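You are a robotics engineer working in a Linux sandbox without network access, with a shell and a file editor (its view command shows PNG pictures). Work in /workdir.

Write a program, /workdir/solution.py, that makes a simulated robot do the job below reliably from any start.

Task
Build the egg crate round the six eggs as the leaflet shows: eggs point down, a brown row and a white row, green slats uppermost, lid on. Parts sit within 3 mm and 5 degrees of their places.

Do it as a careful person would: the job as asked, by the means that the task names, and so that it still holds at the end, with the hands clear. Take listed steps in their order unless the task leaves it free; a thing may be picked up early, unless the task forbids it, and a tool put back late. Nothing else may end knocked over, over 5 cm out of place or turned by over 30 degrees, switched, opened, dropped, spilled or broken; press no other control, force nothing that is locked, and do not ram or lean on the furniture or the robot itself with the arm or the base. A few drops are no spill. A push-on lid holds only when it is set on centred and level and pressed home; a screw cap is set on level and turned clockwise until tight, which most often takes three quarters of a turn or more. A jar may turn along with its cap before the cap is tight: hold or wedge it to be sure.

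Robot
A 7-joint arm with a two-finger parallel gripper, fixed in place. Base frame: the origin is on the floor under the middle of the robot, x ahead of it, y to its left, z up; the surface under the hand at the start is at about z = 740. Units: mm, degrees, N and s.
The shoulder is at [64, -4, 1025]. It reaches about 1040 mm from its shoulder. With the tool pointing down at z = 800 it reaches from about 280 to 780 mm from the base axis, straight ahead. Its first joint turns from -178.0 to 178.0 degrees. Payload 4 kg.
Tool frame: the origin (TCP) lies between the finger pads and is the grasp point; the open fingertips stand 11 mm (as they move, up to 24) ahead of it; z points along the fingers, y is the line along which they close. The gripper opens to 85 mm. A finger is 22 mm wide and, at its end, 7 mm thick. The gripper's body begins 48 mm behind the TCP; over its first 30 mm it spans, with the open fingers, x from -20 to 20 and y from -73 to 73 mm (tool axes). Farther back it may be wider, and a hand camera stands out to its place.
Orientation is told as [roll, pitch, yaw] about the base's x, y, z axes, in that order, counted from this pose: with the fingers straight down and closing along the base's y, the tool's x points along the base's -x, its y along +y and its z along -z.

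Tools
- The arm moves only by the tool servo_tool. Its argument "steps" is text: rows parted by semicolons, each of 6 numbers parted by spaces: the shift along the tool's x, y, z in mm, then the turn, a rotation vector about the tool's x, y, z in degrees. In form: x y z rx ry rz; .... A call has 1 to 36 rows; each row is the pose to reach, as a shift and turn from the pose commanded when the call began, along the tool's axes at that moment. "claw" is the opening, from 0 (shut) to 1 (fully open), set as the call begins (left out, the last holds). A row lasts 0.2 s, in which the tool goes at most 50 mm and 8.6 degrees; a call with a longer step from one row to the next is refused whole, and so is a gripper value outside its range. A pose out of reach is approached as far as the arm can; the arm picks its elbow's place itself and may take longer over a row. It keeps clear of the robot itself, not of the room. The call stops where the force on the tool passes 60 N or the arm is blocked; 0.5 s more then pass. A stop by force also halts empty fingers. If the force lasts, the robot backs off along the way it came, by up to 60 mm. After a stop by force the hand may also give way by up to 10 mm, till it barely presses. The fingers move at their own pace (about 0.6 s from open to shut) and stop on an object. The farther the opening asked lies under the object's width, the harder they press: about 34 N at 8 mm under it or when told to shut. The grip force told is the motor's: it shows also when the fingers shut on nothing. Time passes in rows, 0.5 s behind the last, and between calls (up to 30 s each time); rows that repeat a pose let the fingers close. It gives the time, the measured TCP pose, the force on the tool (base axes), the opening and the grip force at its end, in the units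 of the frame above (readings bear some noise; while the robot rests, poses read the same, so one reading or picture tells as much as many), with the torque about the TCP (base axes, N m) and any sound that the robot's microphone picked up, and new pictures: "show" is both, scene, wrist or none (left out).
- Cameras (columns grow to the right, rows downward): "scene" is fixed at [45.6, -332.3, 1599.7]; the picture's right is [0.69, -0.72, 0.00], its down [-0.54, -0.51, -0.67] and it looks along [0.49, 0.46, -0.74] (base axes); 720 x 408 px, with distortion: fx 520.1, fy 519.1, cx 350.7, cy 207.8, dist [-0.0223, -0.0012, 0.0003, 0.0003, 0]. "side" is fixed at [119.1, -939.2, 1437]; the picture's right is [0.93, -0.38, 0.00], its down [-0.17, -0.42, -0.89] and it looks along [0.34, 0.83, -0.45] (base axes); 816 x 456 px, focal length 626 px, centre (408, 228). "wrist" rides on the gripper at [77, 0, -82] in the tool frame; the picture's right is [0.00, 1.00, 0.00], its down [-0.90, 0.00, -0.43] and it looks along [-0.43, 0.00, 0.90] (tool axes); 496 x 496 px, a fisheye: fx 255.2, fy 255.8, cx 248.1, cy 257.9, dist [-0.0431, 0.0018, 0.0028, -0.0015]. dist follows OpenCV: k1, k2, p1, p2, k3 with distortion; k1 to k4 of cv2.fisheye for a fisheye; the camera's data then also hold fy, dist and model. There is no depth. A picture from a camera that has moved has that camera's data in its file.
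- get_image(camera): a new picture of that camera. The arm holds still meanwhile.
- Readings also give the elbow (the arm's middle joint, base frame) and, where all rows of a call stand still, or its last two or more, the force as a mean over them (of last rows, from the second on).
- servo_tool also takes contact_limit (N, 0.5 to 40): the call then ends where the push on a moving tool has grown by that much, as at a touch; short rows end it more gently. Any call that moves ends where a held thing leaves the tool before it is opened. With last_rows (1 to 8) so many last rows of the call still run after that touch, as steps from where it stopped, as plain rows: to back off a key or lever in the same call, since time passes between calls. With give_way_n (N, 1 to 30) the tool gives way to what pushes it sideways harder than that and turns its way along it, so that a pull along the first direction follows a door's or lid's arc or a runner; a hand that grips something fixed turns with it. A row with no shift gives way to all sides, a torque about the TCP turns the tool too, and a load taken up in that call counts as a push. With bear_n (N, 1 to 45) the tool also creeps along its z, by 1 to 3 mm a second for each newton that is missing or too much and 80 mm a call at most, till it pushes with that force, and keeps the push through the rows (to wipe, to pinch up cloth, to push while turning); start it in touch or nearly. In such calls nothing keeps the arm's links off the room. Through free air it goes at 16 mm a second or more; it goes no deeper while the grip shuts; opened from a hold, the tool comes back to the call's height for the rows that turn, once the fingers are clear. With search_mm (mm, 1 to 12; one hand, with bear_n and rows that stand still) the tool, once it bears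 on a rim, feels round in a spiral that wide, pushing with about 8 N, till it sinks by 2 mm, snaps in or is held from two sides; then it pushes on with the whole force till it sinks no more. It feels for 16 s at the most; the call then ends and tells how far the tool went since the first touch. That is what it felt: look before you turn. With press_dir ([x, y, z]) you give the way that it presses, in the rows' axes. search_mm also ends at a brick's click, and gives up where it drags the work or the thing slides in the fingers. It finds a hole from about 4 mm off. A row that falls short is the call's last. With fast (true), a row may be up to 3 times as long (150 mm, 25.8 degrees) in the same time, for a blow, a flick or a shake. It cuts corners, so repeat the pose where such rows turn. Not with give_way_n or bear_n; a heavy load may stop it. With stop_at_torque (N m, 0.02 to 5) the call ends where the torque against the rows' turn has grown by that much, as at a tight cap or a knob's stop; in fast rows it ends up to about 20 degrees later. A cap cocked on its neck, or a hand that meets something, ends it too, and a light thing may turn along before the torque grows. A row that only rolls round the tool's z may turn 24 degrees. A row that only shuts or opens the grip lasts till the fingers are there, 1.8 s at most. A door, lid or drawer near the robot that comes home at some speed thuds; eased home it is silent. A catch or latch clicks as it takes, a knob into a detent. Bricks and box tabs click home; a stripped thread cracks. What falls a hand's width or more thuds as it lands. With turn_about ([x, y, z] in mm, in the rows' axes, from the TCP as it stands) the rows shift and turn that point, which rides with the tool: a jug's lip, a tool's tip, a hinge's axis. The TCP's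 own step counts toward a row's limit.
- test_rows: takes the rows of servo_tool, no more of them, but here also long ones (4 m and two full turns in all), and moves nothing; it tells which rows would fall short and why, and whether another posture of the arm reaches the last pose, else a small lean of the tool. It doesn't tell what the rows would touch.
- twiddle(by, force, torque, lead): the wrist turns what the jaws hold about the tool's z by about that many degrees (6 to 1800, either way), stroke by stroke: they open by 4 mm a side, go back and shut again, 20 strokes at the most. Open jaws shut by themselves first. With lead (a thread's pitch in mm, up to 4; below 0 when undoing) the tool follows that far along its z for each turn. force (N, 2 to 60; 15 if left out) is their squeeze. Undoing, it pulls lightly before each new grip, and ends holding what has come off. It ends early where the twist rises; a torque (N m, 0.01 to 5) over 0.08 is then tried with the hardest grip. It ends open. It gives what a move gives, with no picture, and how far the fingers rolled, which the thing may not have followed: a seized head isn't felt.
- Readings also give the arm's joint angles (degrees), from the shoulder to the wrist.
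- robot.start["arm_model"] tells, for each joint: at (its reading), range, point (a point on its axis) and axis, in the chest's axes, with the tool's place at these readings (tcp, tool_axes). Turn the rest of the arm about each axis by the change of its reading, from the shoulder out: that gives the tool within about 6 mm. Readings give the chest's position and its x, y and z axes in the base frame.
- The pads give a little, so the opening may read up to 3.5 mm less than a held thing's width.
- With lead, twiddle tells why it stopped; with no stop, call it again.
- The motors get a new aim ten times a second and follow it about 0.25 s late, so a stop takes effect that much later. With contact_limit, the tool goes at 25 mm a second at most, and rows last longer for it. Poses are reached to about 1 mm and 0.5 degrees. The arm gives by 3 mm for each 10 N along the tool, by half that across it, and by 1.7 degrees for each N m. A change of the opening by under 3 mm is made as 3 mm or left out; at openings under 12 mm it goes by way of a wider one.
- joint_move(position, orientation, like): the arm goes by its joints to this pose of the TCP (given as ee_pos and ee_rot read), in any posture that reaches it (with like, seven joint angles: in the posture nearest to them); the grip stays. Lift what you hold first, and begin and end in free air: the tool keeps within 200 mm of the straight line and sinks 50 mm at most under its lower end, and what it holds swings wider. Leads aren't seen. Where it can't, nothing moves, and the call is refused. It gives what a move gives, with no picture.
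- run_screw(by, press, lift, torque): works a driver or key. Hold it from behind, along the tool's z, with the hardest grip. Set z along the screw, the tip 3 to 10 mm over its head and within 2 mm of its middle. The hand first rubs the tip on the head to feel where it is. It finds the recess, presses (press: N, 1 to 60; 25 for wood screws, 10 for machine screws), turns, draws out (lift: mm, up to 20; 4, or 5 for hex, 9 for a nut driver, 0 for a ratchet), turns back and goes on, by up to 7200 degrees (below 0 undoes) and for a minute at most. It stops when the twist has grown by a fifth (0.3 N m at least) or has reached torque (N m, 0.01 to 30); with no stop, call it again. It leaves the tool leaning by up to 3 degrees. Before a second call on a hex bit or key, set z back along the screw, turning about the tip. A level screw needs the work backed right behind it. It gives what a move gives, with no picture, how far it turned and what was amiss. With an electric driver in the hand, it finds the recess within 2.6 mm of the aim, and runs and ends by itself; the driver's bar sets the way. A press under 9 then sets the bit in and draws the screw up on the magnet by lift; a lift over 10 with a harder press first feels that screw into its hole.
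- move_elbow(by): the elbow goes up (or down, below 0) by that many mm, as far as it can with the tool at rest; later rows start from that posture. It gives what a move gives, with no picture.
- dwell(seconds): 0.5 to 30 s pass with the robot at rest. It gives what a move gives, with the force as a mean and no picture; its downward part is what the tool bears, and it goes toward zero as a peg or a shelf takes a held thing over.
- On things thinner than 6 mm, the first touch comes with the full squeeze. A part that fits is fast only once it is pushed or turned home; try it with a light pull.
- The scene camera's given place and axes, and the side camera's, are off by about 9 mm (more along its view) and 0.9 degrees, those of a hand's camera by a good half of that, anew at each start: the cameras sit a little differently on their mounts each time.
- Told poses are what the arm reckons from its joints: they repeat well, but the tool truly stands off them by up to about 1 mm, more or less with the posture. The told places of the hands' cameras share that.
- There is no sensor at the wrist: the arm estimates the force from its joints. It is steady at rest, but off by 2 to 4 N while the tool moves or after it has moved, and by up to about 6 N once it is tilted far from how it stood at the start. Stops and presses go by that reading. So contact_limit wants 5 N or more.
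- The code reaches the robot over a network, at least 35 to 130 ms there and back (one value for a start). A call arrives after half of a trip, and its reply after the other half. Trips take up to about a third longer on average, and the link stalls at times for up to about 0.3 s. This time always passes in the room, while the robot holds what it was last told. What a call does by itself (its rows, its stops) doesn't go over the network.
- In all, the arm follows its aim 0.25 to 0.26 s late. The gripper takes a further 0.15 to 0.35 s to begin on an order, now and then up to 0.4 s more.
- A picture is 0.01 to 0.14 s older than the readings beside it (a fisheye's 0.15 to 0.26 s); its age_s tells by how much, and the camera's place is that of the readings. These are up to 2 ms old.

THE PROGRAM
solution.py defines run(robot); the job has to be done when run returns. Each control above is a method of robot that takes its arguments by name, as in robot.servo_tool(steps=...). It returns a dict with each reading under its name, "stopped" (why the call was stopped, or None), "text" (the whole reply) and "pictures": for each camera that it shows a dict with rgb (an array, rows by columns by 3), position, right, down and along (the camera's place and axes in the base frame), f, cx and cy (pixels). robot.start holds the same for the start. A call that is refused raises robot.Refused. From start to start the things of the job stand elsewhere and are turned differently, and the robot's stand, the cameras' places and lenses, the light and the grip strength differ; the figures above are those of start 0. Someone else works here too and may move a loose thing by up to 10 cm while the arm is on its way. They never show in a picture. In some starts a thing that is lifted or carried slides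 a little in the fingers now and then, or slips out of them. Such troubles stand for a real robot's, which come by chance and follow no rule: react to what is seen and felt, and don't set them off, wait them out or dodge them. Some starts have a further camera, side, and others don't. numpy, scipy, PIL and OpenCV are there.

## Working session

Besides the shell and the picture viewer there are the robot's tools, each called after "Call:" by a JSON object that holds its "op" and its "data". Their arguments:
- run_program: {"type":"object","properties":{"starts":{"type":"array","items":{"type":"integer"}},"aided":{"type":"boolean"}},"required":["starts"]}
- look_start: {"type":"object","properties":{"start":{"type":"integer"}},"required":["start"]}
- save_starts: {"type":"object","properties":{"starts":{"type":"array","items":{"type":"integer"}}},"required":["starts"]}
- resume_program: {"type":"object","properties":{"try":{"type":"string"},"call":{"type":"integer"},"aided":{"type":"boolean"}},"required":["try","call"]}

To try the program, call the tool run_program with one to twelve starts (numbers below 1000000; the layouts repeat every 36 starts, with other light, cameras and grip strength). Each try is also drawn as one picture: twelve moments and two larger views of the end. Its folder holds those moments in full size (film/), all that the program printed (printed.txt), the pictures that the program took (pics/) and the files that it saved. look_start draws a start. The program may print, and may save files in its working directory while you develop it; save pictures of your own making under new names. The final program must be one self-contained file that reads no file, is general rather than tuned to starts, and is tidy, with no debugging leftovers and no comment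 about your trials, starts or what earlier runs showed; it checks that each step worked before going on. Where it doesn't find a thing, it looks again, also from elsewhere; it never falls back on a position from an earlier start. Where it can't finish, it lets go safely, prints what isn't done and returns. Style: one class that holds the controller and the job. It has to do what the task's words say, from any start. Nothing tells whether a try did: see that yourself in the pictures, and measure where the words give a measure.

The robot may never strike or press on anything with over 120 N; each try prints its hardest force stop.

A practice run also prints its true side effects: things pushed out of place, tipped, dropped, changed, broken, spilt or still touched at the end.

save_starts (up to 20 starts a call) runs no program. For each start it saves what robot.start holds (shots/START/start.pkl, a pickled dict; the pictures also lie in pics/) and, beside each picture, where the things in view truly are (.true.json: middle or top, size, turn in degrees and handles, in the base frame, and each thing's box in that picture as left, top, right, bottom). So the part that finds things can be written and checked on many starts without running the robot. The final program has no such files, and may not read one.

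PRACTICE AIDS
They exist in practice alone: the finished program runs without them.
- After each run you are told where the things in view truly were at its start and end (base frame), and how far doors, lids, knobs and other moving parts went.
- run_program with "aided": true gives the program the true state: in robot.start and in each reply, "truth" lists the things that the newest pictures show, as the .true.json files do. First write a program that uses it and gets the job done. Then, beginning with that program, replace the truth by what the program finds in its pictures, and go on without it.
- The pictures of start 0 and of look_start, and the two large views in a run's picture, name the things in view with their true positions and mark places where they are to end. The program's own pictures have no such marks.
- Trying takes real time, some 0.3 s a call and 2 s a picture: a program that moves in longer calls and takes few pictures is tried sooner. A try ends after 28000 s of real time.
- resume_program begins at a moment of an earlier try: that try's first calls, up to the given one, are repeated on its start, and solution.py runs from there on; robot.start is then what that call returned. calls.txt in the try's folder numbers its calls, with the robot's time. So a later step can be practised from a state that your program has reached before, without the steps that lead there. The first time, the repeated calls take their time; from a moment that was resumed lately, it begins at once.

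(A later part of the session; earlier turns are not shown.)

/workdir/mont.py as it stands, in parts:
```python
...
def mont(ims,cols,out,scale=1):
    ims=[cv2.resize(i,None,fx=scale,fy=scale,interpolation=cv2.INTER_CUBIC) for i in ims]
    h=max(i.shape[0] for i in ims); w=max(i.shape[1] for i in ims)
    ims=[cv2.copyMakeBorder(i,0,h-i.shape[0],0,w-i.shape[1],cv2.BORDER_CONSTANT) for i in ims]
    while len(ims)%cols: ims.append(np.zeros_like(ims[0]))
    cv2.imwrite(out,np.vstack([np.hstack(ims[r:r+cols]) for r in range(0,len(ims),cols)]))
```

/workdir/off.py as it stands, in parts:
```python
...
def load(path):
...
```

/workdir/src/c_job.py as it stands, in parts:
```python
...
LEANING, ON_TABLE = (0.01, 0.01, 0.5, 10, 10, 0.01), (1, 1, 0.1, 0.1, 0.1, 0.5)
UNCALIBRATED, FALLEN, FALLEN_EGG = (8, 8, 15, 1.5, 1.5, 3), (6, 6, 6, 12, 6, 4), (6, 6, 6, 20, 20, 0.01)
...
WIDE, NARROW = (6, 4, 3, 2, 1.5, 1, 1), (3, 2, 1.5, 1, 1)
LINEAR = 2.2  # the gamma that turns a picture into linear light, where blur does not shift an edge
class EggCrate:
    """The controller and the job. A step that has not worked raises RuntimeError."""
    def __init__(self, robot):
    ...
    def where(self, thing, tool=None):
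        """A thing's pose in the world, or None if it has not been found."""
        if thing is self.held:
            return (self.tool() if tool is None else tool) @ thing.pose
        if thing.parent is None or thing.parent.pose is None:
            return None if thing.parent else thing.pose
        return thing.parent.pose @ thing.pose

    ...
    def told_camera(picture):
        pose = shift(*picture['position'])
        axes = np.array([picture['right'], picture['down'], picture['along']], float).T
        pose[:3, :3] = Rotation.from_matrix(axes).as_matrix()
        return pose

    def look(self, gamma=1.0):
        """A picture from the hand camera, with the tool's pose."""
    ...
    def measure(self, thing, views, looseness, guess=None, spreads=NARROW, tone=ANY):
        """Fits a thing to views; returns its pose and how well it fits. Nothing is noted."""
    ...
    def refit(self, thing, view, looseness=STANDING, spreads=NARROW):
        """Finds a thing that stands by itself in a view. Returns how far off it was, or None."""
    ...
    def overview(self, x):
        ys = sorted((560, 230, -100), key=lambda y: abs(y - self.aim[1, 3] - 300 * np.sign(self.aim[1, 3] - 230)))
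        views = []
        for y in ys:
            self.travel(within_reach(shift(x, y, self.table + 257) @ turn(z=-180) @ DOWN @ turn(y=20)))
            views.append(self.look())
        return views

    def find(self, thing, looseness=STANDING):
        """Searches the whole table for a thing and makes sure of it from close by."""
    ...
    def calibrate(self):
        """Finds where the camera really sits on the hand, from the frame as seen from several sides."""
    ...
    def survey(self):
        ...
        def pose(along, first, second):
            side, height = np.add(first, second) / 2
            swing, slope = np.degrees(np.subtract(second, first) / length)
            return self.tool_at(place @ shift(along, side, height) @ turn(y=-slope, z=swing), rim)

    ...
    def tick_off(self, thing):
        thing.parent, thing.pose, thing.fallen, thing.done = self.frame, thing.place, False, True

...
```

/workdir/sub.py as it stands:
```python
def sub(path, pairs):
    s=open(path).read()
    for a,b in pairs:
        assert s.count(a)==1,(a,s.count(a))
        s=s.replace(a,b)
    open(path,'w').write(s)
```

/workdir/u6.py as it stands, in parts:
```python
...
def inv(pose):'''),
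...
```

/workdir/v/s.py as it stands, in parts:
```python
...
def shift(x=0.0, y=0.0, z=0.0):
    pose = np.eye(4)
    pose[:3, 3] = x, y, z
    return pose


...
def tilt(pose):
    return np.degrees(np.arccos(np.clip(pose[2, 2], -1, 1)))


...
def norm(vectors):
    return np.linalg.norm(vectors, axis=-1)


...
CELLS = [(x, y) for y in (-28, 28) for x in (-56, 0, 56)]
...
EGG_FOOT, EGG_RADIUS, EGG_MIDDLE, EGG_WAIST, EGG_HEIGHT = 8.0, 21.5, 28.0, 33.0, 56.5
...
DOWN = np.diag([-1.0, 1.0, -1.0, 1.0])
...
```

View /workdir/v/m.png

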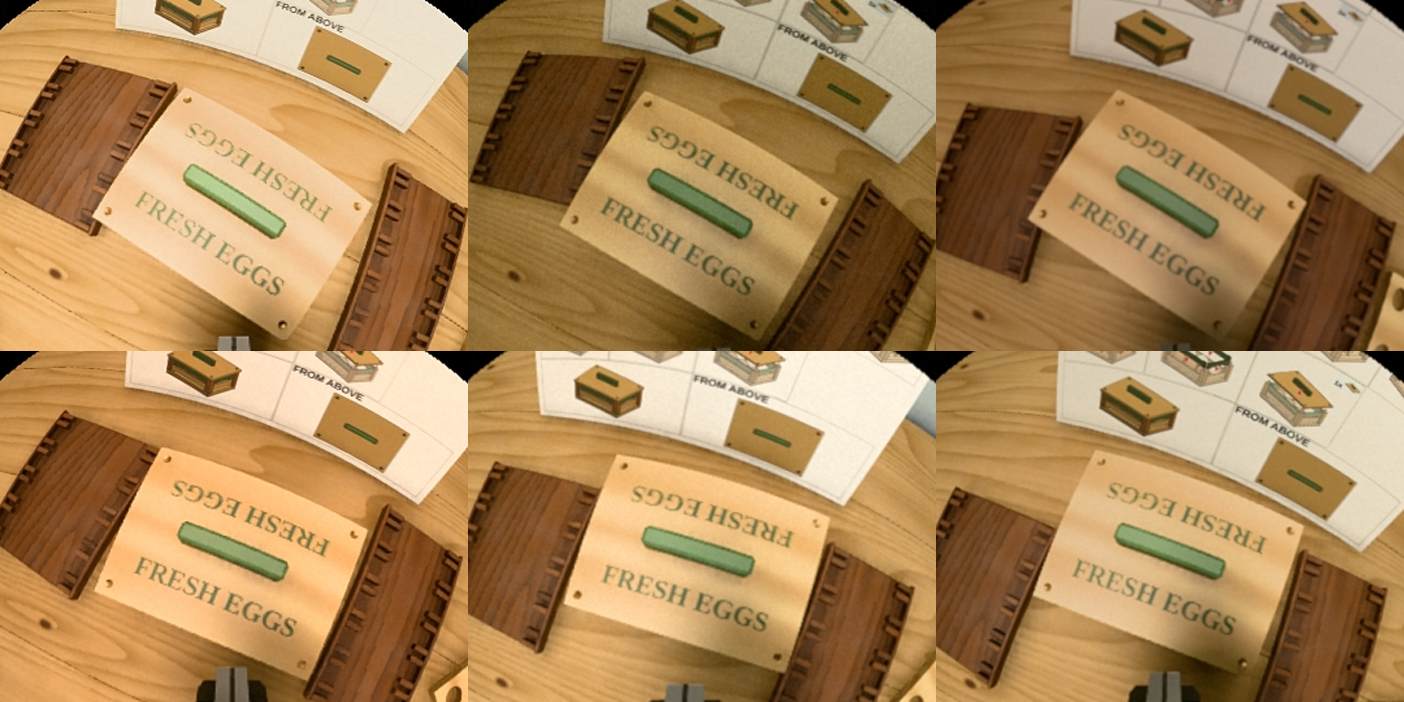

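View /workdir/v/m2.png

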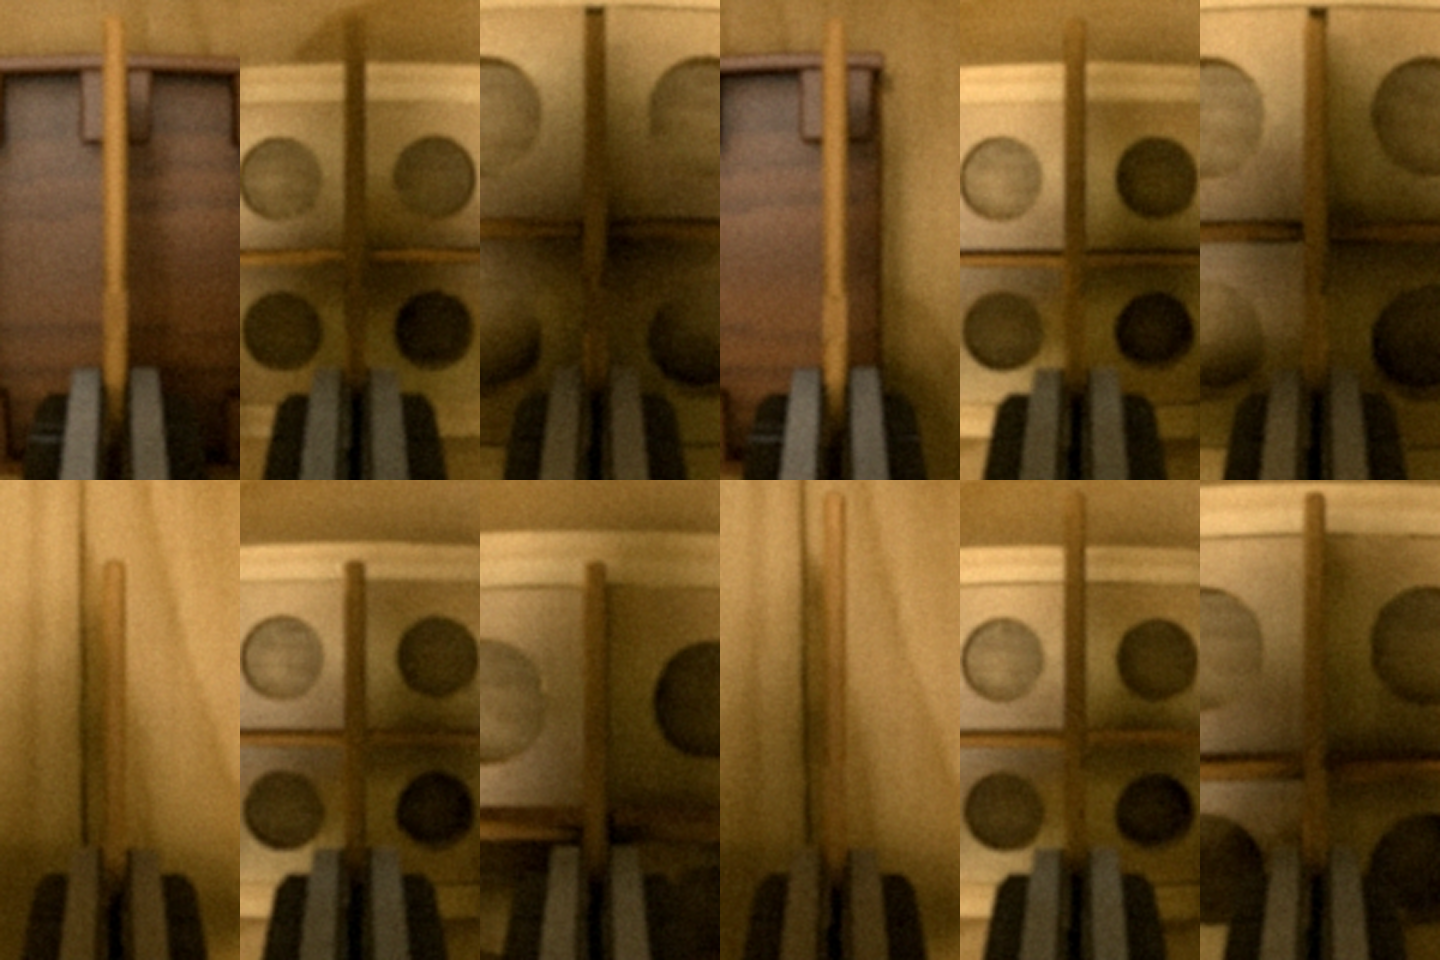

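```bash
cd /workdir && cat > e40.py <<'E'
from off import *
import json
from multiprocessing import Pool
TM=pickle.load(open('runs/041_start144/drop7.pkl','rb'))[0]['told_mount']
def surveyed(run):
    fs=sorted(glob.glob(run+'/pics/*wrist.png')); cs=[json.load(open(f[:-3]+'json')) for f in fs]
    pic=lambda i: dict(cs[i],rgb=cv2.imread(fs[i])[...,::-1])
    j=EggCrate.__new__(EggCrate); T=EggCrate.told_camera(cs[0])@inv(TM)
    class R:
        Refused=KeyError; n=0
        start=dict(ee_pos=T[:3,3],ee_rot=Rotation.from_matrix((T@inv(DOWN))[:3,:3]).as_euler('xyz',degrees=True),pictures=dict(wrist=pic(0)),grip_width=0,time_s=0)
        def get_image(s,camera):
            s.n+=1; j.reply=dict(j.reply,ee_pos=(EggCrate.told_camera(cs[s.n])@inv(TM))[:3,3]); return dict(pictures=dict(wrist=pic(s.n)))
    j.__init__(R()); j.travel=j.grip=j.unwind=lambda *a,**k:None
    j.survey(); return j,fs,cs
def job(run):
    j,fs,cs=surveyed(run)
    for t in j.dividers+j.eggs+j.slats: j.tick_off(t)
    P=np.array([c['position'] for c in cs])
    near=[i for i in range(len(P)) if norm(P[i,:2]-j.frame.pose[:2,3])<100 and 925<P[i,2]<960]
    last=max(i for i in near if all(i-k in near for k in range(6)))
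    out={}
    for i in range(last-5,last+1):
        j.robot.n=i-1; v=j.look(LINEAR); j.refit(j.frame,v); j.refit(j.frame,v)
        e=min(j.eggs,key=lambda e:norm(j.where(e)[:2,3]-P[i,:2]))
        w=j.measure(e,[v],LEANING,spreads=WIDE); f=max(j.measure(e,[v],LEANING),j.measure(e,[v],LEANING,w.pose),key=lambda f:f.share)
        out[tuple(e.place[:2,3])]='%.1f(%.2f)'%(tilt(f.pose),f.share)
    print(run,len(out),' '.join(out[k] for k in sorted(out)),flush=True)
    return cv2.imread(fs[last-1])[70:330,110:390]
if __name__=='__main__':
    with Pool(2) as p: ims=p.map(job,sorted(sum([glob.glob('runs/%s_*'%a) for a in sys.argv[1:]],[])),1)
    mont(ims,4,'v/m.png',1.2)
E
python3 e40.py 050 051
```

```text
runs/050_start30 6 0.9(0.76) 1.0(0.56) 0.4(0.76) 0.5(0.78) 0.8(0.81) 0.4(0.72)
runs/050_start32 6 0.9(0.41) 0.3(0.73) 0.2(0.78) 0.3(0.68) 1.0(0.88) 0.6(0.91)
runs/050_start33 6 0.7(0.92) 1.1(0.60) 0.2(0.95) 0.7(0.48) 0.2(1.00) 1.4(0.57)
runs/050_start34 6 0.5(0.67) 0.7(0.92) 0.8(0.83) 0.5(0.98) 0.5(0.75) 0.4(0.96)
runs/050_start35 6 0.6(0.87) 1.0(0.96) 1.0(0.95) 0.9(1.00) 0.4(0.92) 0.9(1.00)
runs/051_start1071 6 0.4(0.88) 0.6(0.90) 0.1(0.94) 0.6(0.91) 0.3(0.84) 0.4(0.87)
runs/051_start500 6 0.2(0.98) 0.3(1.00) 0.8(0.95) 0.5(0.79) 1.6(0.96) 0.7(0.78)
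runs/051_start613 5 0.4(0.86) 0.5(0.88) 0.9(0.94) 0.4(0.84) 0.6(0.96)
runs/051_start727 6 0.5(0.87) 0.5(0.90) 0.5(0.82) 0.5(0.74) 0.4(0.74) 0.4(0.81)
runs/051_start842 6 0.4(0.98) 0.9(0.97) 0.9(1.00) 0.8(1.00) 0.4(0.95) 0.7(1.00)
runs/051_start955 6 1.1(0.98) 0.6(1.00) 0.3(0.98) 0.4(1.00) 1.7(0.95) 0.5(0.98)multiprocessing.pool.RemoteTraceback: 
"""
Traceback (most recent call last):
  File "/workdir/e40.py", line 17, in job
    j,fs,cs=surveyed(run)
            ~~~~~~~~^^^^^
  File "/workdir/e40.py", line 15, in surveyed
    j.survey(); return j,fs,cs
    ~~~~~~~~^^
  File "<string>", line 1035, in survey
  File "<string>", line 1042, in sort_eggs
  File "<string>", line 976, in find
RuntimeError: the egg tray is not to be seen
"""

The above exception was the direct cause of the following exception:

Traceback (most recent call last):
  File "/workdir/e40.py", line 31, in <module>
    with Pool(2) as p: ims=p.map(job,sorted(sum([glob.glob('runs/%s_*'%a) for a in sys.argv[1:]],[])),1)
                           ~~~~~^^^^^^^^^^^^^^^^^^^^^^^^^^^^^^^^^^^^^^^^^^^^^^^^^^^^^^^^^^^^^^^^^^^^^^^^
RuntimeError: the egg tray is not to be seen
```

View /workdir/v/m.png

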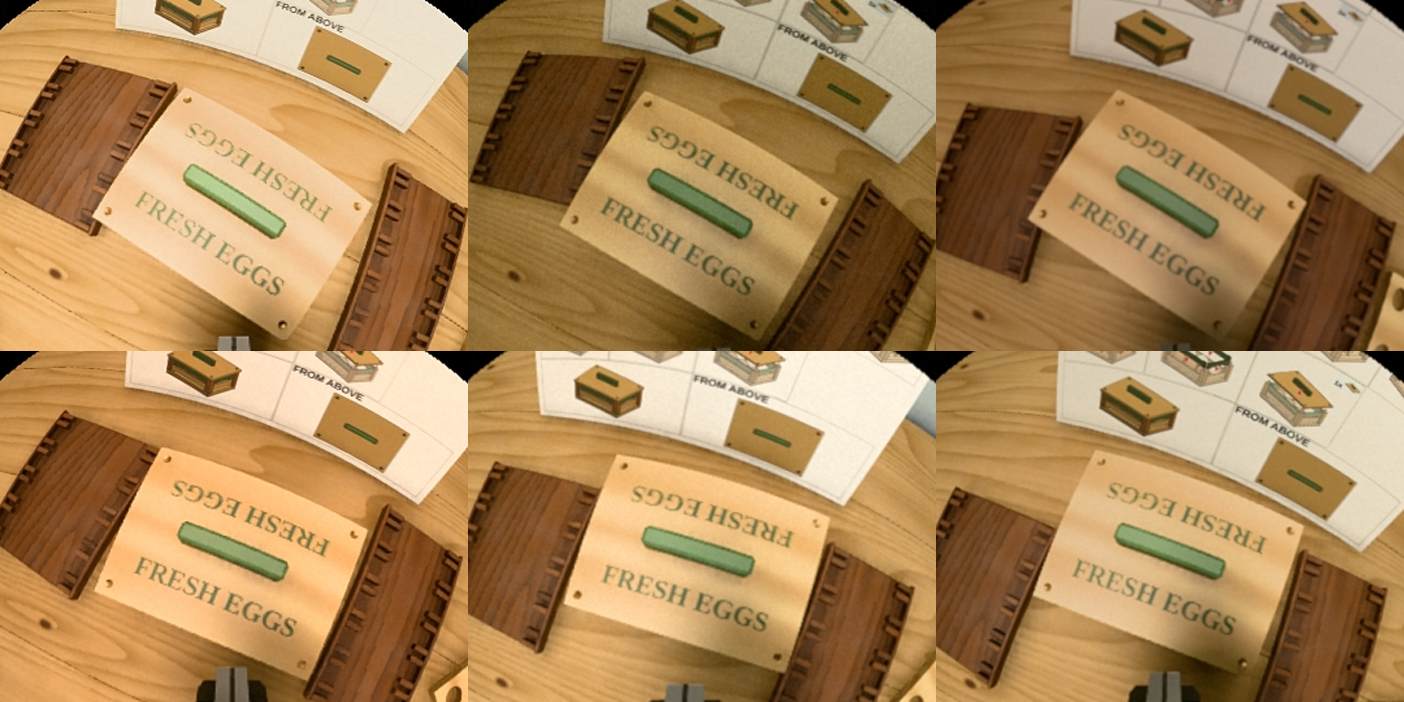

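```bash
cd /workdir && python3 - <<'E'
from sub import sub
sub('e40.py',[("    j.survey(); return j,fs,cs","""    j.views=j.overview(476); j.find(j.frame,UNCALIBRATED); j.calibrate()
    for e,c in zip(j.eggs,CELLS): e.place=shift(*c,EGG_FOOT)
    return j,fs,cs"""),("for i in range(last-5,last+1):","for i in [i for i in range(last-8,last+1) if i in near]:")])
E
python3 e40.py 050 051
```

```text
runs/050_start31 6 0.5(0.97) 0.6(0.98) 0.3(0.97) 0.7(0.95) 0.3(0.84) 0.6(1.00)
runs/050_start30 6 0.9(0.76) 1.0(0.56) 0.4(0.76) 0.5(0.78) 0.8(0.81) 0.4(0.72)
runs/050_start32 6 0.4(0.72) 0.3(0.75) 0.2(0.76) 0.3(0.69) 1.1(0.88) 0.6(0.91)
runs/050_start33 6 0.7(0.92) 1.2(0.58) 0.3(0.97) 0.8(0.47) 0.2(1.00) 1.6(0.58)
runs/050_start34 6 0.4(0.68) 0.7(0.90) 0.8(0.83) 0.5(0.98) 0.5(0.75) 0.4(0.96)
runs/050_start35 6 0.6(0.87) 0.9(0.98) 1.1(0.97) 0.9(1.00) 0.4(0.92) 0.9(1.00)
runs/051_start1071 6 0.4(0.88) 0.6(0.90) 0.1(0.91) 0.6(0.90) 0.1(0.86) 0.4(0.87)
runs/051_start500 6 0.2(0.98) 0.2(0.99) 0.9(0.93) 0.5(0.81) 1.6(0.96) 0.8(0.78)
runs/051_start613 6 0.5(0.88) 0.4(0.84) 0.5(0.87) 0.9(0.95) 0.4(0.82) 0.6(0.96)
runs/051_start727 6 0.4(0.86) 0.5(0.90) 0.5(0.79) 0.7(0.77) 0.4(0.74) 0.4(0.81)
runs/051_start842 6 0.5(0.98) 0.9(0.97) 0.9(1.00) 0.8(1.00) 0.3(0.93) 0.7(1.00)
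runs/051_start955 6 1.0(0.98) 0.6(1.00) 0.3(0.98) 0.4(1.00) 1.7(0.93) 0.5(0.98)
```

View /workdir/v/m.png

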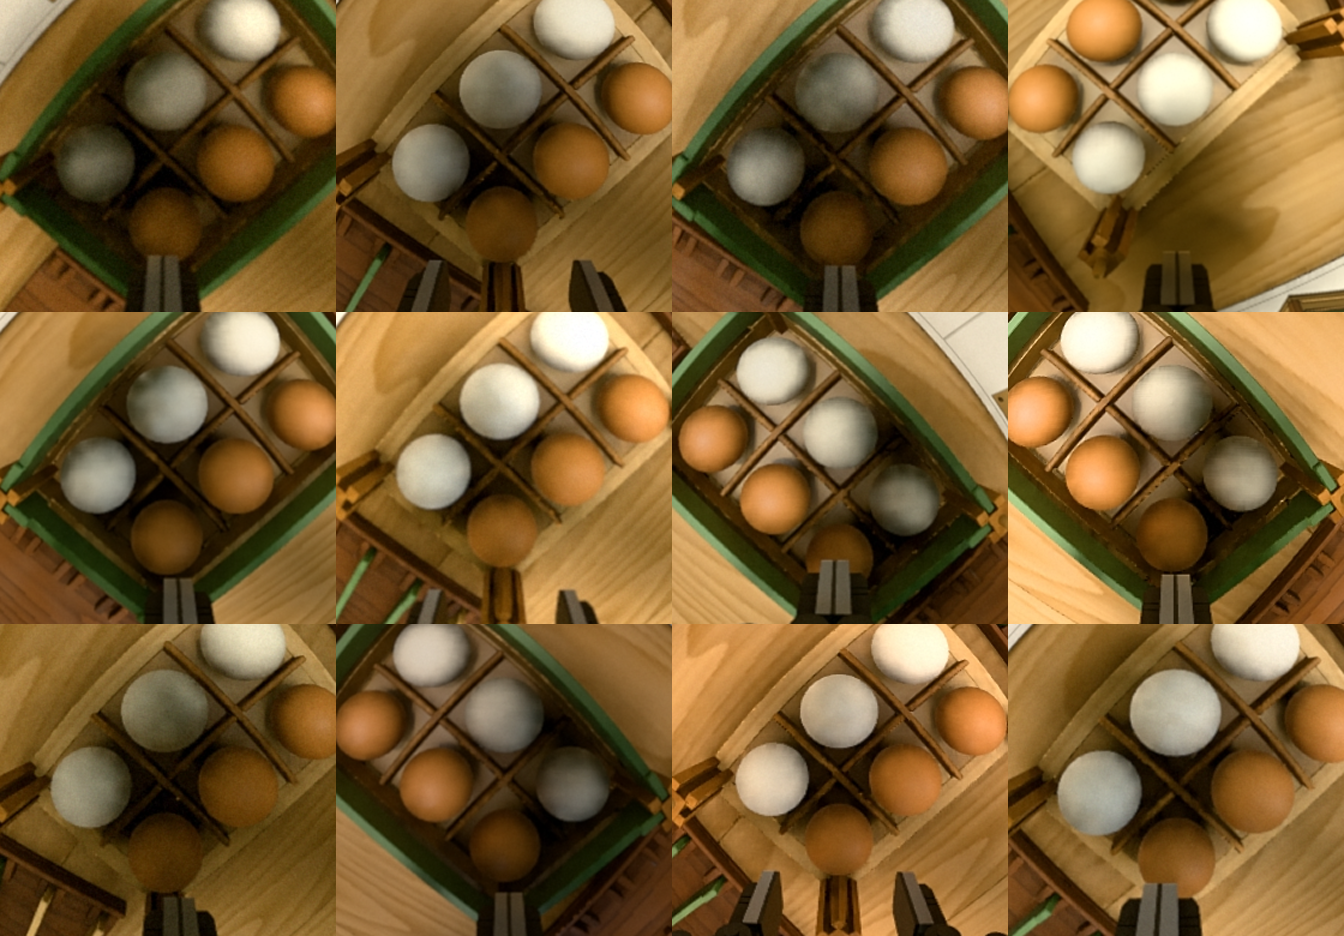

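```bash
cd /workdir && md5sum solution.py final_v2.py && cat e40.py
```

```text
96c7b7f19df96b237ba2f030e484c55e  solution.py
96c7b7f19df96b237ba2f030e484c55e  final_v2.py
from off import *
import json
from multiprocessing import Pool
TM=pickle.load(open('runs/041_start144/drop7.pkl','rb'))[0]['told_mount']
def surveyed(run):
    fs=sorted(glob.glob(run+'/pics/*wrist.png')); cs=[json.load(open(f[:-3]+'json')) for f in fs]
    pic=lambda i: dict(cs[i],rgb=cv2.imread(fs[i])[...,::-1])
    j=EggCrate.__new__(EggCrate); T=EggCrate.told_camera(cs[0])@inv(TM)
    class R:
        Refused=KeyError; n=0
        start=dict(ee_pos=T[:3,3],ee_rot=Rotation.from_matrix((T@inv(DOWN))[:3,:3]).as_euler('xyz',degrees=True),pictures=dict(wrist=pic(0)),grip_width=0,time_s=0)
        def get_image(s,camera):
            s.n+=1; j.reply=dict(j.reply,ee_pos=(EggCrate.told_camera(cs[s.n])@inv(TM))[:3,3]); return dict(pictures=dict(wrist=pic(s.n)))
    j.__init__(R()); j.travel=j.grip=j.unwind=lambda *a,**k:None
    j.views=j.overview(476); j.find(j.frame,UNCALIBRATED); j.calibrate()
    for e,c in zip(j.eggs,CELLS): e.place=shift(*c,EGG_FOOT)
    return j,fs,cs
def job(run):
    j,fs,cs=surveyed(run)
    for t in j.dividers+j.eggs+j.slats: j.tick_off(t)
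    P=np.array([c['position'] for c in cs])
    near=[i for i in range(len(P)) if norm(P[i,:2]-j.frame.pose[:2,3])<100 and 925<P[i,2]<960]
    last=max(i for i in near if all(i-k in near for k in range(6)))
    out={}
    for i in [i for i in range(last-8,last+1) if i in near]:
        j.robot.n=i-1; v=j.look(LINEAR); j.refit(j.frame,v); j.refit(j.frame,v)
        e=min(j.eggs,key=lambda e:norm(j.where(e)[:2,3]-P[i,:2]))
        w=j.measure(e,[v],LEANING,spreads=WIDE); f=max(j.measure(e,[v],LEANING),j.measure(e,[v],LEANING,w.pose),key=lambda f:f.share)
        out[tuple(e.place[:2,3])]='%.1f(%.2f)'%(tilt(f.pose),f.share)
    print(run,len(out),' '.join(out[k] for k in sorted(out)),flush=True)
    return cv2.imread(fs[last-1])[70:330,110:390]
if __name__=='__main__':
    with Pool(2) as p: ims=p.map(job,sorted(sum([glob.glob('runs/%s_*'%a) for a in sys.argv[1:]],[])),1)
    mont(ims,4,'v/m.png',1.2)
```

```bash
cd /workdir && python3 - <<'E'
import glob,json,numpy as np
for run in sorted(glob.glob('runs/050_*')+glob.glob('runs/051_*')):
    fs=sorted(glob.glob(run+'/pics/*wrist.png')); cs=[json.load(open(f[:-3]+'json')) for f in fs]
    P=np.array([c['position'] for c in cs])
    print(run,len(P)); print('  ',' '.join('%d:%.0f'%(i,P[i,2]) for i in range(len(P)-32,len(P))))
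E
```

```text
runs/050_start30 141
   109:930 110:978 111:964 112:964 113:926 114:930 115:977 116:965 117:965 118:925 119:930 120:977 121:964 122:964 123:964 124:964 125:965 126:964 127:965 128:964 129:946 130:947 131:947 132:947 133:947 134:947 135:947 136:931 137:931 138:1008 139:995 140:1104
runs/050_start31 126
   94:925 95:931 96:977 97:965 98:964 99:926 100:931 101:977 102:965 103:964 104:926 105:930 106:978 107:964 108:964 109:964 110:964 111:964 112:964 113:964 114:964 115:929 116:1047 117:936 118:992 119:992 120:992 121:933 122:933 123:1008 124:999 125:1103
runs/050_start32 137
   105:925 106:930 107:977 108:964 109:964 110:964 111:965 112:964 113:964 114:964 115:965 116:947 117:947 118:947 119:947 120:947 121:947 122:948 123:947 124:947 125:947 126:947 127:947 128:948 129:947 130:927 131:1050 132:935 133:935 134:1013 135:1000 136:1107
runs/050_start33 129
   97:935 98:982 99:969 100:969 101:934 102:939 103:986 104:973 105:975 106:927 107:932 108:979 109:966 110:965 111:926 112:931 113:978 114:965 115:966 116:966 117:966 118:965 119:966 120:965 121:965 122:917 123:1037 124:937 125:937 126:1014 127:1001 128:1093
runs/050_start34 130
   98:933 99:980 100:967 101:968 102:926 103:932 104:978 105:964 106:964 107:926 108:931 109:978 110:964 111:965 112:965 113:965 114:948 115:948 116:948 117:948 118:947 119:947 120:948 121:948 122:947 123:947 124:947 125:935 126:935 127:1010 128:996 129:1100
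runs/050_start35 120
   88:930 89:978 90:965 91:965 92:929 93:933 94:981 95:968 96:969 97:926 98:930 99:978 100:965 101:965 102:926 103:931 104:978 105:965 106:965 107:966 108:965 109:965 110:965 111:965 112:965 113:921 114:1036 115:935 116:936 117:1013 118:1000 119:1092
runs/051_start1071 131
   99:964 100:965 101:927 102:932 103:978 104:966 105:966 106:926 107:931 108:978 109:964 110:965 111:965 112:965 113:965 114:965 115:955 116:956 117:956 118:955 119:955 120:956 121:956 122:956 123:956 124:926 125:1044 126:937 127:938 128:1017 129:1004 130:1097
runs/051_start500 139
   107:931 108:978 109:965 110:966 111:926 112:930 113:978 114:964 115:965 116:965 117:965 118:965 119:948 120:948 121:949 122:948 123:947 124:948 125:948 126:948 127:948 128:948 129:948 130:928 131:1045 132:937 133:1046 134:938 135:937 136:1015 137:1002 138:1100
runs/051_start613 128
   96:964 97:929 98:934 99:980 100:967 101:968 102:933 103:938 104:985 105:976 106:976 107:925 108:930 109:978 110:963 111:963 112:925 113:930 114:977 115:964 116:964 117:964 118:964 119:964 120:964 121:964 122:964 123:935 124:935 125:1011 126:998 127:1110
runs/051_start727 140
   108:926 109:931 110:978 111:964 112:965 113:964 114:964 115:964 116:964 117:964 118:965 119:948 120:947 121:947 122:948 123:947 124:947 125:947 126:947 127:947 128:948 129:947 130:947 131:947 132:947 133:926 134:1040 135:938 136:936 137:1014 138:1000 139:1095
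runs/051_start842 137
   105:931 106:977 107:965 108:964 109:925 110:930 111:978 112:967 113:964 114:926 115:931 116:976 117:964 118:964 119:927 120:931 121:978 122:966 123:964 124:964 125:964 126:964 127:964 128:964 129:964 130:929 131:1037 132:936 133:937 134:1012 135:1000 136:1094
runs/051_start955 123
   91:931 92:977 93:964 94:965 95:925 96:930 97:978 98:964 99:964 100:925 101:930 102:977 103:964 104:965 105:926 106:931 107:977 108:964 109:964 110:964 111:964 112:964 113:964 114:964 115:965 116:920 117:1064 118:934 119:934 120:1011 121:997 122:1119
```

```bash
cd /workdir && cat src/d_end.py
```

```text
    # ------------------------------------------------------------ the whole job

    def clear_hand(self):
        if self.held:
            self.put_back()
        self.unwind()

    def recover(self, thing):
        """After a step that went wrong: frees the hand, finds what the step needs and stands it upright."""
        self.clear_hand()
        self.grip(0)
        if thing is not self.lid or self.frame.pose is None:
            self.locate(self.frame)
        source = thing.home[0] or thing
        if not source.fallen:
            self.locate(source)
        if thing.fallen:
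            self.refind(thing)
        if thing.fallen and thing is not self.lid:
            self.set_right(thing)

    @staticmethod
    def insist(action, tries):
        for _ in range(tries - 1):
            try:
                return action()
            except RuntimeError as trouble:
                dbg('TROUBLE again', trouble)
                print(f'Trying again, since {trouble}.')
        return action()

    def attempt(self, step, thing):
        """Brings a thing to its place, trying again when something goes wrong."""
        dbg('=====', thing.name, self.reply['time_s'])
        for _ in range(8):
            try:
                if thing.parent is not self.frame:
                    self.draw_frame_near()
                return step(thing)
            except RuntimeError as trouble:
                dbg('TROUBLE', thing.name, trouble, self.reply['time_s'], self.reply['ee_pos']); dbg_after(self, thing)
                print(f'The {thing.name}: {trouble}.')
                self.insist(lambda: self.recover(thing), 5)
        raise RuntimeError(f'the {thing.name} could not be set in')

    def build(self):
        self.insist(self.survey, 3)
        for step, things in (self.set_part, self.dividers), (self.set_egg, 2 * self.eggs), (self.set_part, self.slats):
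            for thing in things:
                self.attempt(step, thing)
        # A slight lean grows by itself, so the lid waits until a look at all eggs finds them still upright.
        for _ in range(6):
            if not any([self.attempt(self.set_egg, egg) for egg in self.eggs]):
                break
            self.reply = self.robot.dwell(seconds=30)
        self.attempt(self.set_lid, self.lid)

    def give_up(self, reason):
        """Puts down what is held, takes the hand away and tells what is not done."""
        missing = [t.name for t in self.dividers + self.eggs + self.slats + [self.lid] if not t.done]
        print(f'Stopped: {reason}. Not set in: {", ".join(missing)}.')
        dbg('FAILED', reason)
        try:
            self.insist(self.clear_hand, 3)
        except RuntimeError as trouble:
            print(f'The hand could not be cleared: {trouble}.')


def run(robot):
    job = EggCrate(robot)
    try:
        job.build()
        print('The crate is built and its lid is on.')
    except (RuntimeError, ValueError) as trouble:
        job.give_up(trouble)
```

```bash
cd /workdir && sed -i 's/925<P\[i,2\]<960/940<P[i,2]<970/' e40.py && sed -i 's/^    out={}$/    out={}; assert last>len(P)-16,(run,last)/' e40.py && sed -i 's/print(run,len(out),/print(run,last,len(P),len(out),/' e40.py && timeout 550 python3 e40.py 050 051
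```

```text
runs/050_start31 114 126 6 0.2(0.74) 0.0(0.89) 0.5(0.70) 1.4(0.82) 0.8(0.82) 0.6(0.93)
runs/050_start30 135 141 6 0.9(0.76) 1.0(0.56) 0.4(0.76) 0.5(0.78) 0.8(0.81) 0.4(0.72)
runs/050_start32 129 137 6 0.4(0.72) 0.3(0.75) 0.2(0.76) 0.3(0.69) 1.1(0.88) 0.6(0.91)
runs/050_start33 121 129 6 0.3(0.98) 0.5(0.85) 0.1(0.96) 0.2(0.75) 0.1(0.99) 0.9(0.72)
runs/050_start34 124 130 6 0.4(0.68) 0.7(0.90) 0.8(0.83) 0.5(0.98) 0.5(0.75) 0.4(0.96)
runs/050_start35 112 120 6 0.8(0.83) 0.7(0.90) 0.5(0.73) 1.0(0.92) 0.8(0.84) 1.1(0.88)
runs/051_start1071 123 131 6 0.4(0.88) 0.6(0.90) 0.1(0.91) 0.6(0.90) 0.1(0.86) 0.4(0.87)
runs/051_start500 129 139 6 0.2(0.98) 0.2(0.99) 0.9(0.93) 0.5(0.81) 1.6(0.96) 0.8(0.78)
runs/051_start613 122 128 6 0.4(0.81) 0.3(0.81) 0.5(0.86) 0.5(0.83) 0.1(0.93) 0.4(0.86)
runs/051_start727 132 140 6 0.4(0.86) 0.5(0.90) 0.5(0.79) 0.7(0.77) 0.4(0.74) 0.4(0.81)
runs/051_start842 129 137 6 0.1(0.90) 0.3(1.00) 0.4(0.85) 0.6(0.97) 0.2(0.88) 0.7(0.96)
runs/051_start955 115 123 6 0.9(0.78) 0.4(0.88) 1.2(0.88) 0.9(0.97) 0.6(0.82) 0.9(0.89)
```

View /workdir/v/m.png

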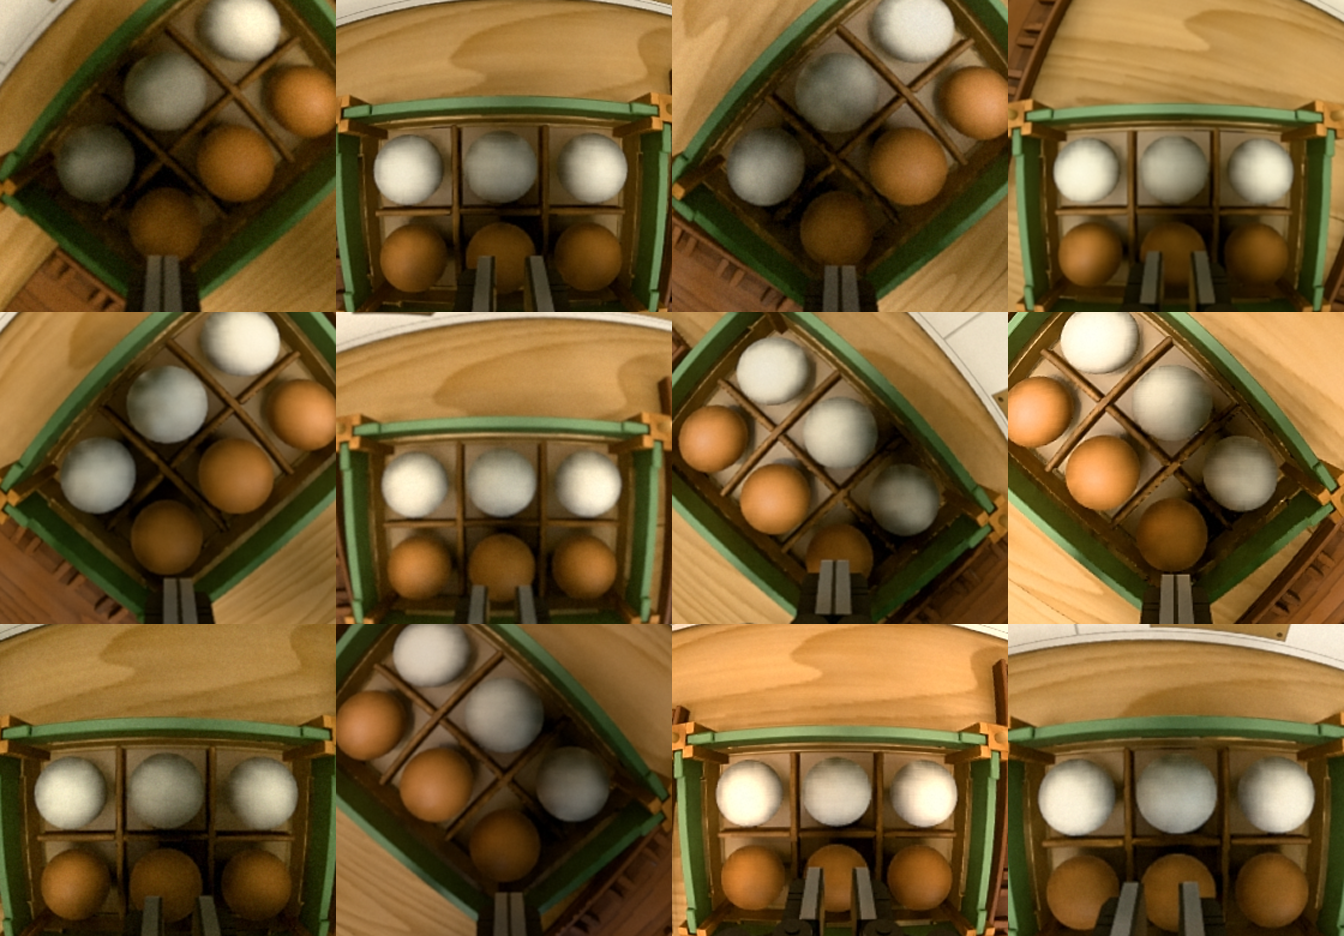

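```bash
cd /workdir && cmp solution.py final_v2.py && python3 -c "import ast;ast.parse(open('solution.py').read())" && grep -nE "open\(|dbg|pickle|truth|imwrite|imread|np\.load|start [0-9]|trial|earlier run|TODO" solution.py; grep -nE "^(class|def|import|from) " solution.py | head -60; for r in runs/050_* runs/051_*; do echo "$r: $(tr '\n' ' ' < $r/printed.txt | cut -c1-420)"; done
```

```text
6:from contextlib import suppress
7:from functools import lru_cache
8:from itertools import chain, product
9:from types import SimpleNamespace as Record
11:import cv2
12:import numpy as np
13:from numpy.linalg import inv
14:from scipy.optimize import least_squares
15:from scipy.spatial import KDTree
16:from scipy.spatial.transform import Rotation
22:def shift(x=0.0, y=0.0, z=0.0):
28:def turn(x=0.0, y=0.0, z=0.0):
35:def step_pose(six):
39:def step_between(a, b):
45:def rows_between(a, b, length, angle):
52:def carry(pose, points):
56:def heading(pose):
60:def tilt(pose):
64:def wrap(angle, period=360.0):
68:def norm(vectors):
72:def apart(points, distance, count):
88:def mirrored(rows, axes=(0, 1)):
97:def make_model(rows, rings=(), spacing=4.0):
133:def some_edges(model, keep):
137:def toned(model, tone):
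142:def joined(members):
153:def tipped(model, pose, tone):
162:def bulk(model):
167:def corners(model):
171:def meet(first, second, pose):
181:def hidden(points, eye, solids):
197:def project(view, points):
206:def table_points(view, camera, height, every):
214:def sample(image, pixels):
218:def in_lens(view, pixels, margin):
223:def in_picture(view, pixels, margin=6):
229:def contrast(change, mean, tone):
244:def edge_tracks(view, model, in_camera, solids, reach):
272:def best_edges(tracks, spread):
285:def fit(scene, looseness, spreads=(3, 2, 1.5, 1, 1)):
315:def end_offset(views, part, in_camera):
333:def search(shots, models, guess, span, swing, cell):
397:def tint(colours):
402:def egg_likeness(shots, points, colour):
419:def greenness(shots, points):
475:def slat_model(length, tone):
481:def rack_model(length, slots):
489:def rack_slot(number):
494:def egg_shell():
502:def egg_outline(eye):
530:def tip_length(opening):
536:def hand_model(opening):
545:def to_wrist(tool):
550:def stretch(tool):
554:def within_reach(tool):
561:def tool_yaw(tool):
565:def bearing(tool):
570:def wrist_roll(tool):
575:def strain(tool):
589:def grip_pose(along, height, lean, opening):
runs/050_start30: The cross divider: it does not go in. The cross divider: it does not go in. The crate is built and its lid is on. 
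runs/050_start31: The lid: it has slipped out of the fingers. The crate is built and its lid is on. 
runs/050_start32: The crate is built and its lid is on. 
runs/050_start33: The crate is built and its lid is on. 
runs/050_start34: The crate is built and its lid is on. 
runs/050_start35: The crate is built and its lid is on. 
runs/051_start1071: The crate is built and its lid is on. 
runs/051_start500: The crate is built and its lid is on. 
runs/051_start613: The crate is built and its lid is on. 
runs/051_start727: The crate is built and its lid is on. 
runs/051_start842: The cross divider: it has slipped out of the fingers. The short plain slat: it has slipped out of the fingers. The crate is built and its lid is on. 
runs/051_start955: The crate is built and its lid is on. 
```

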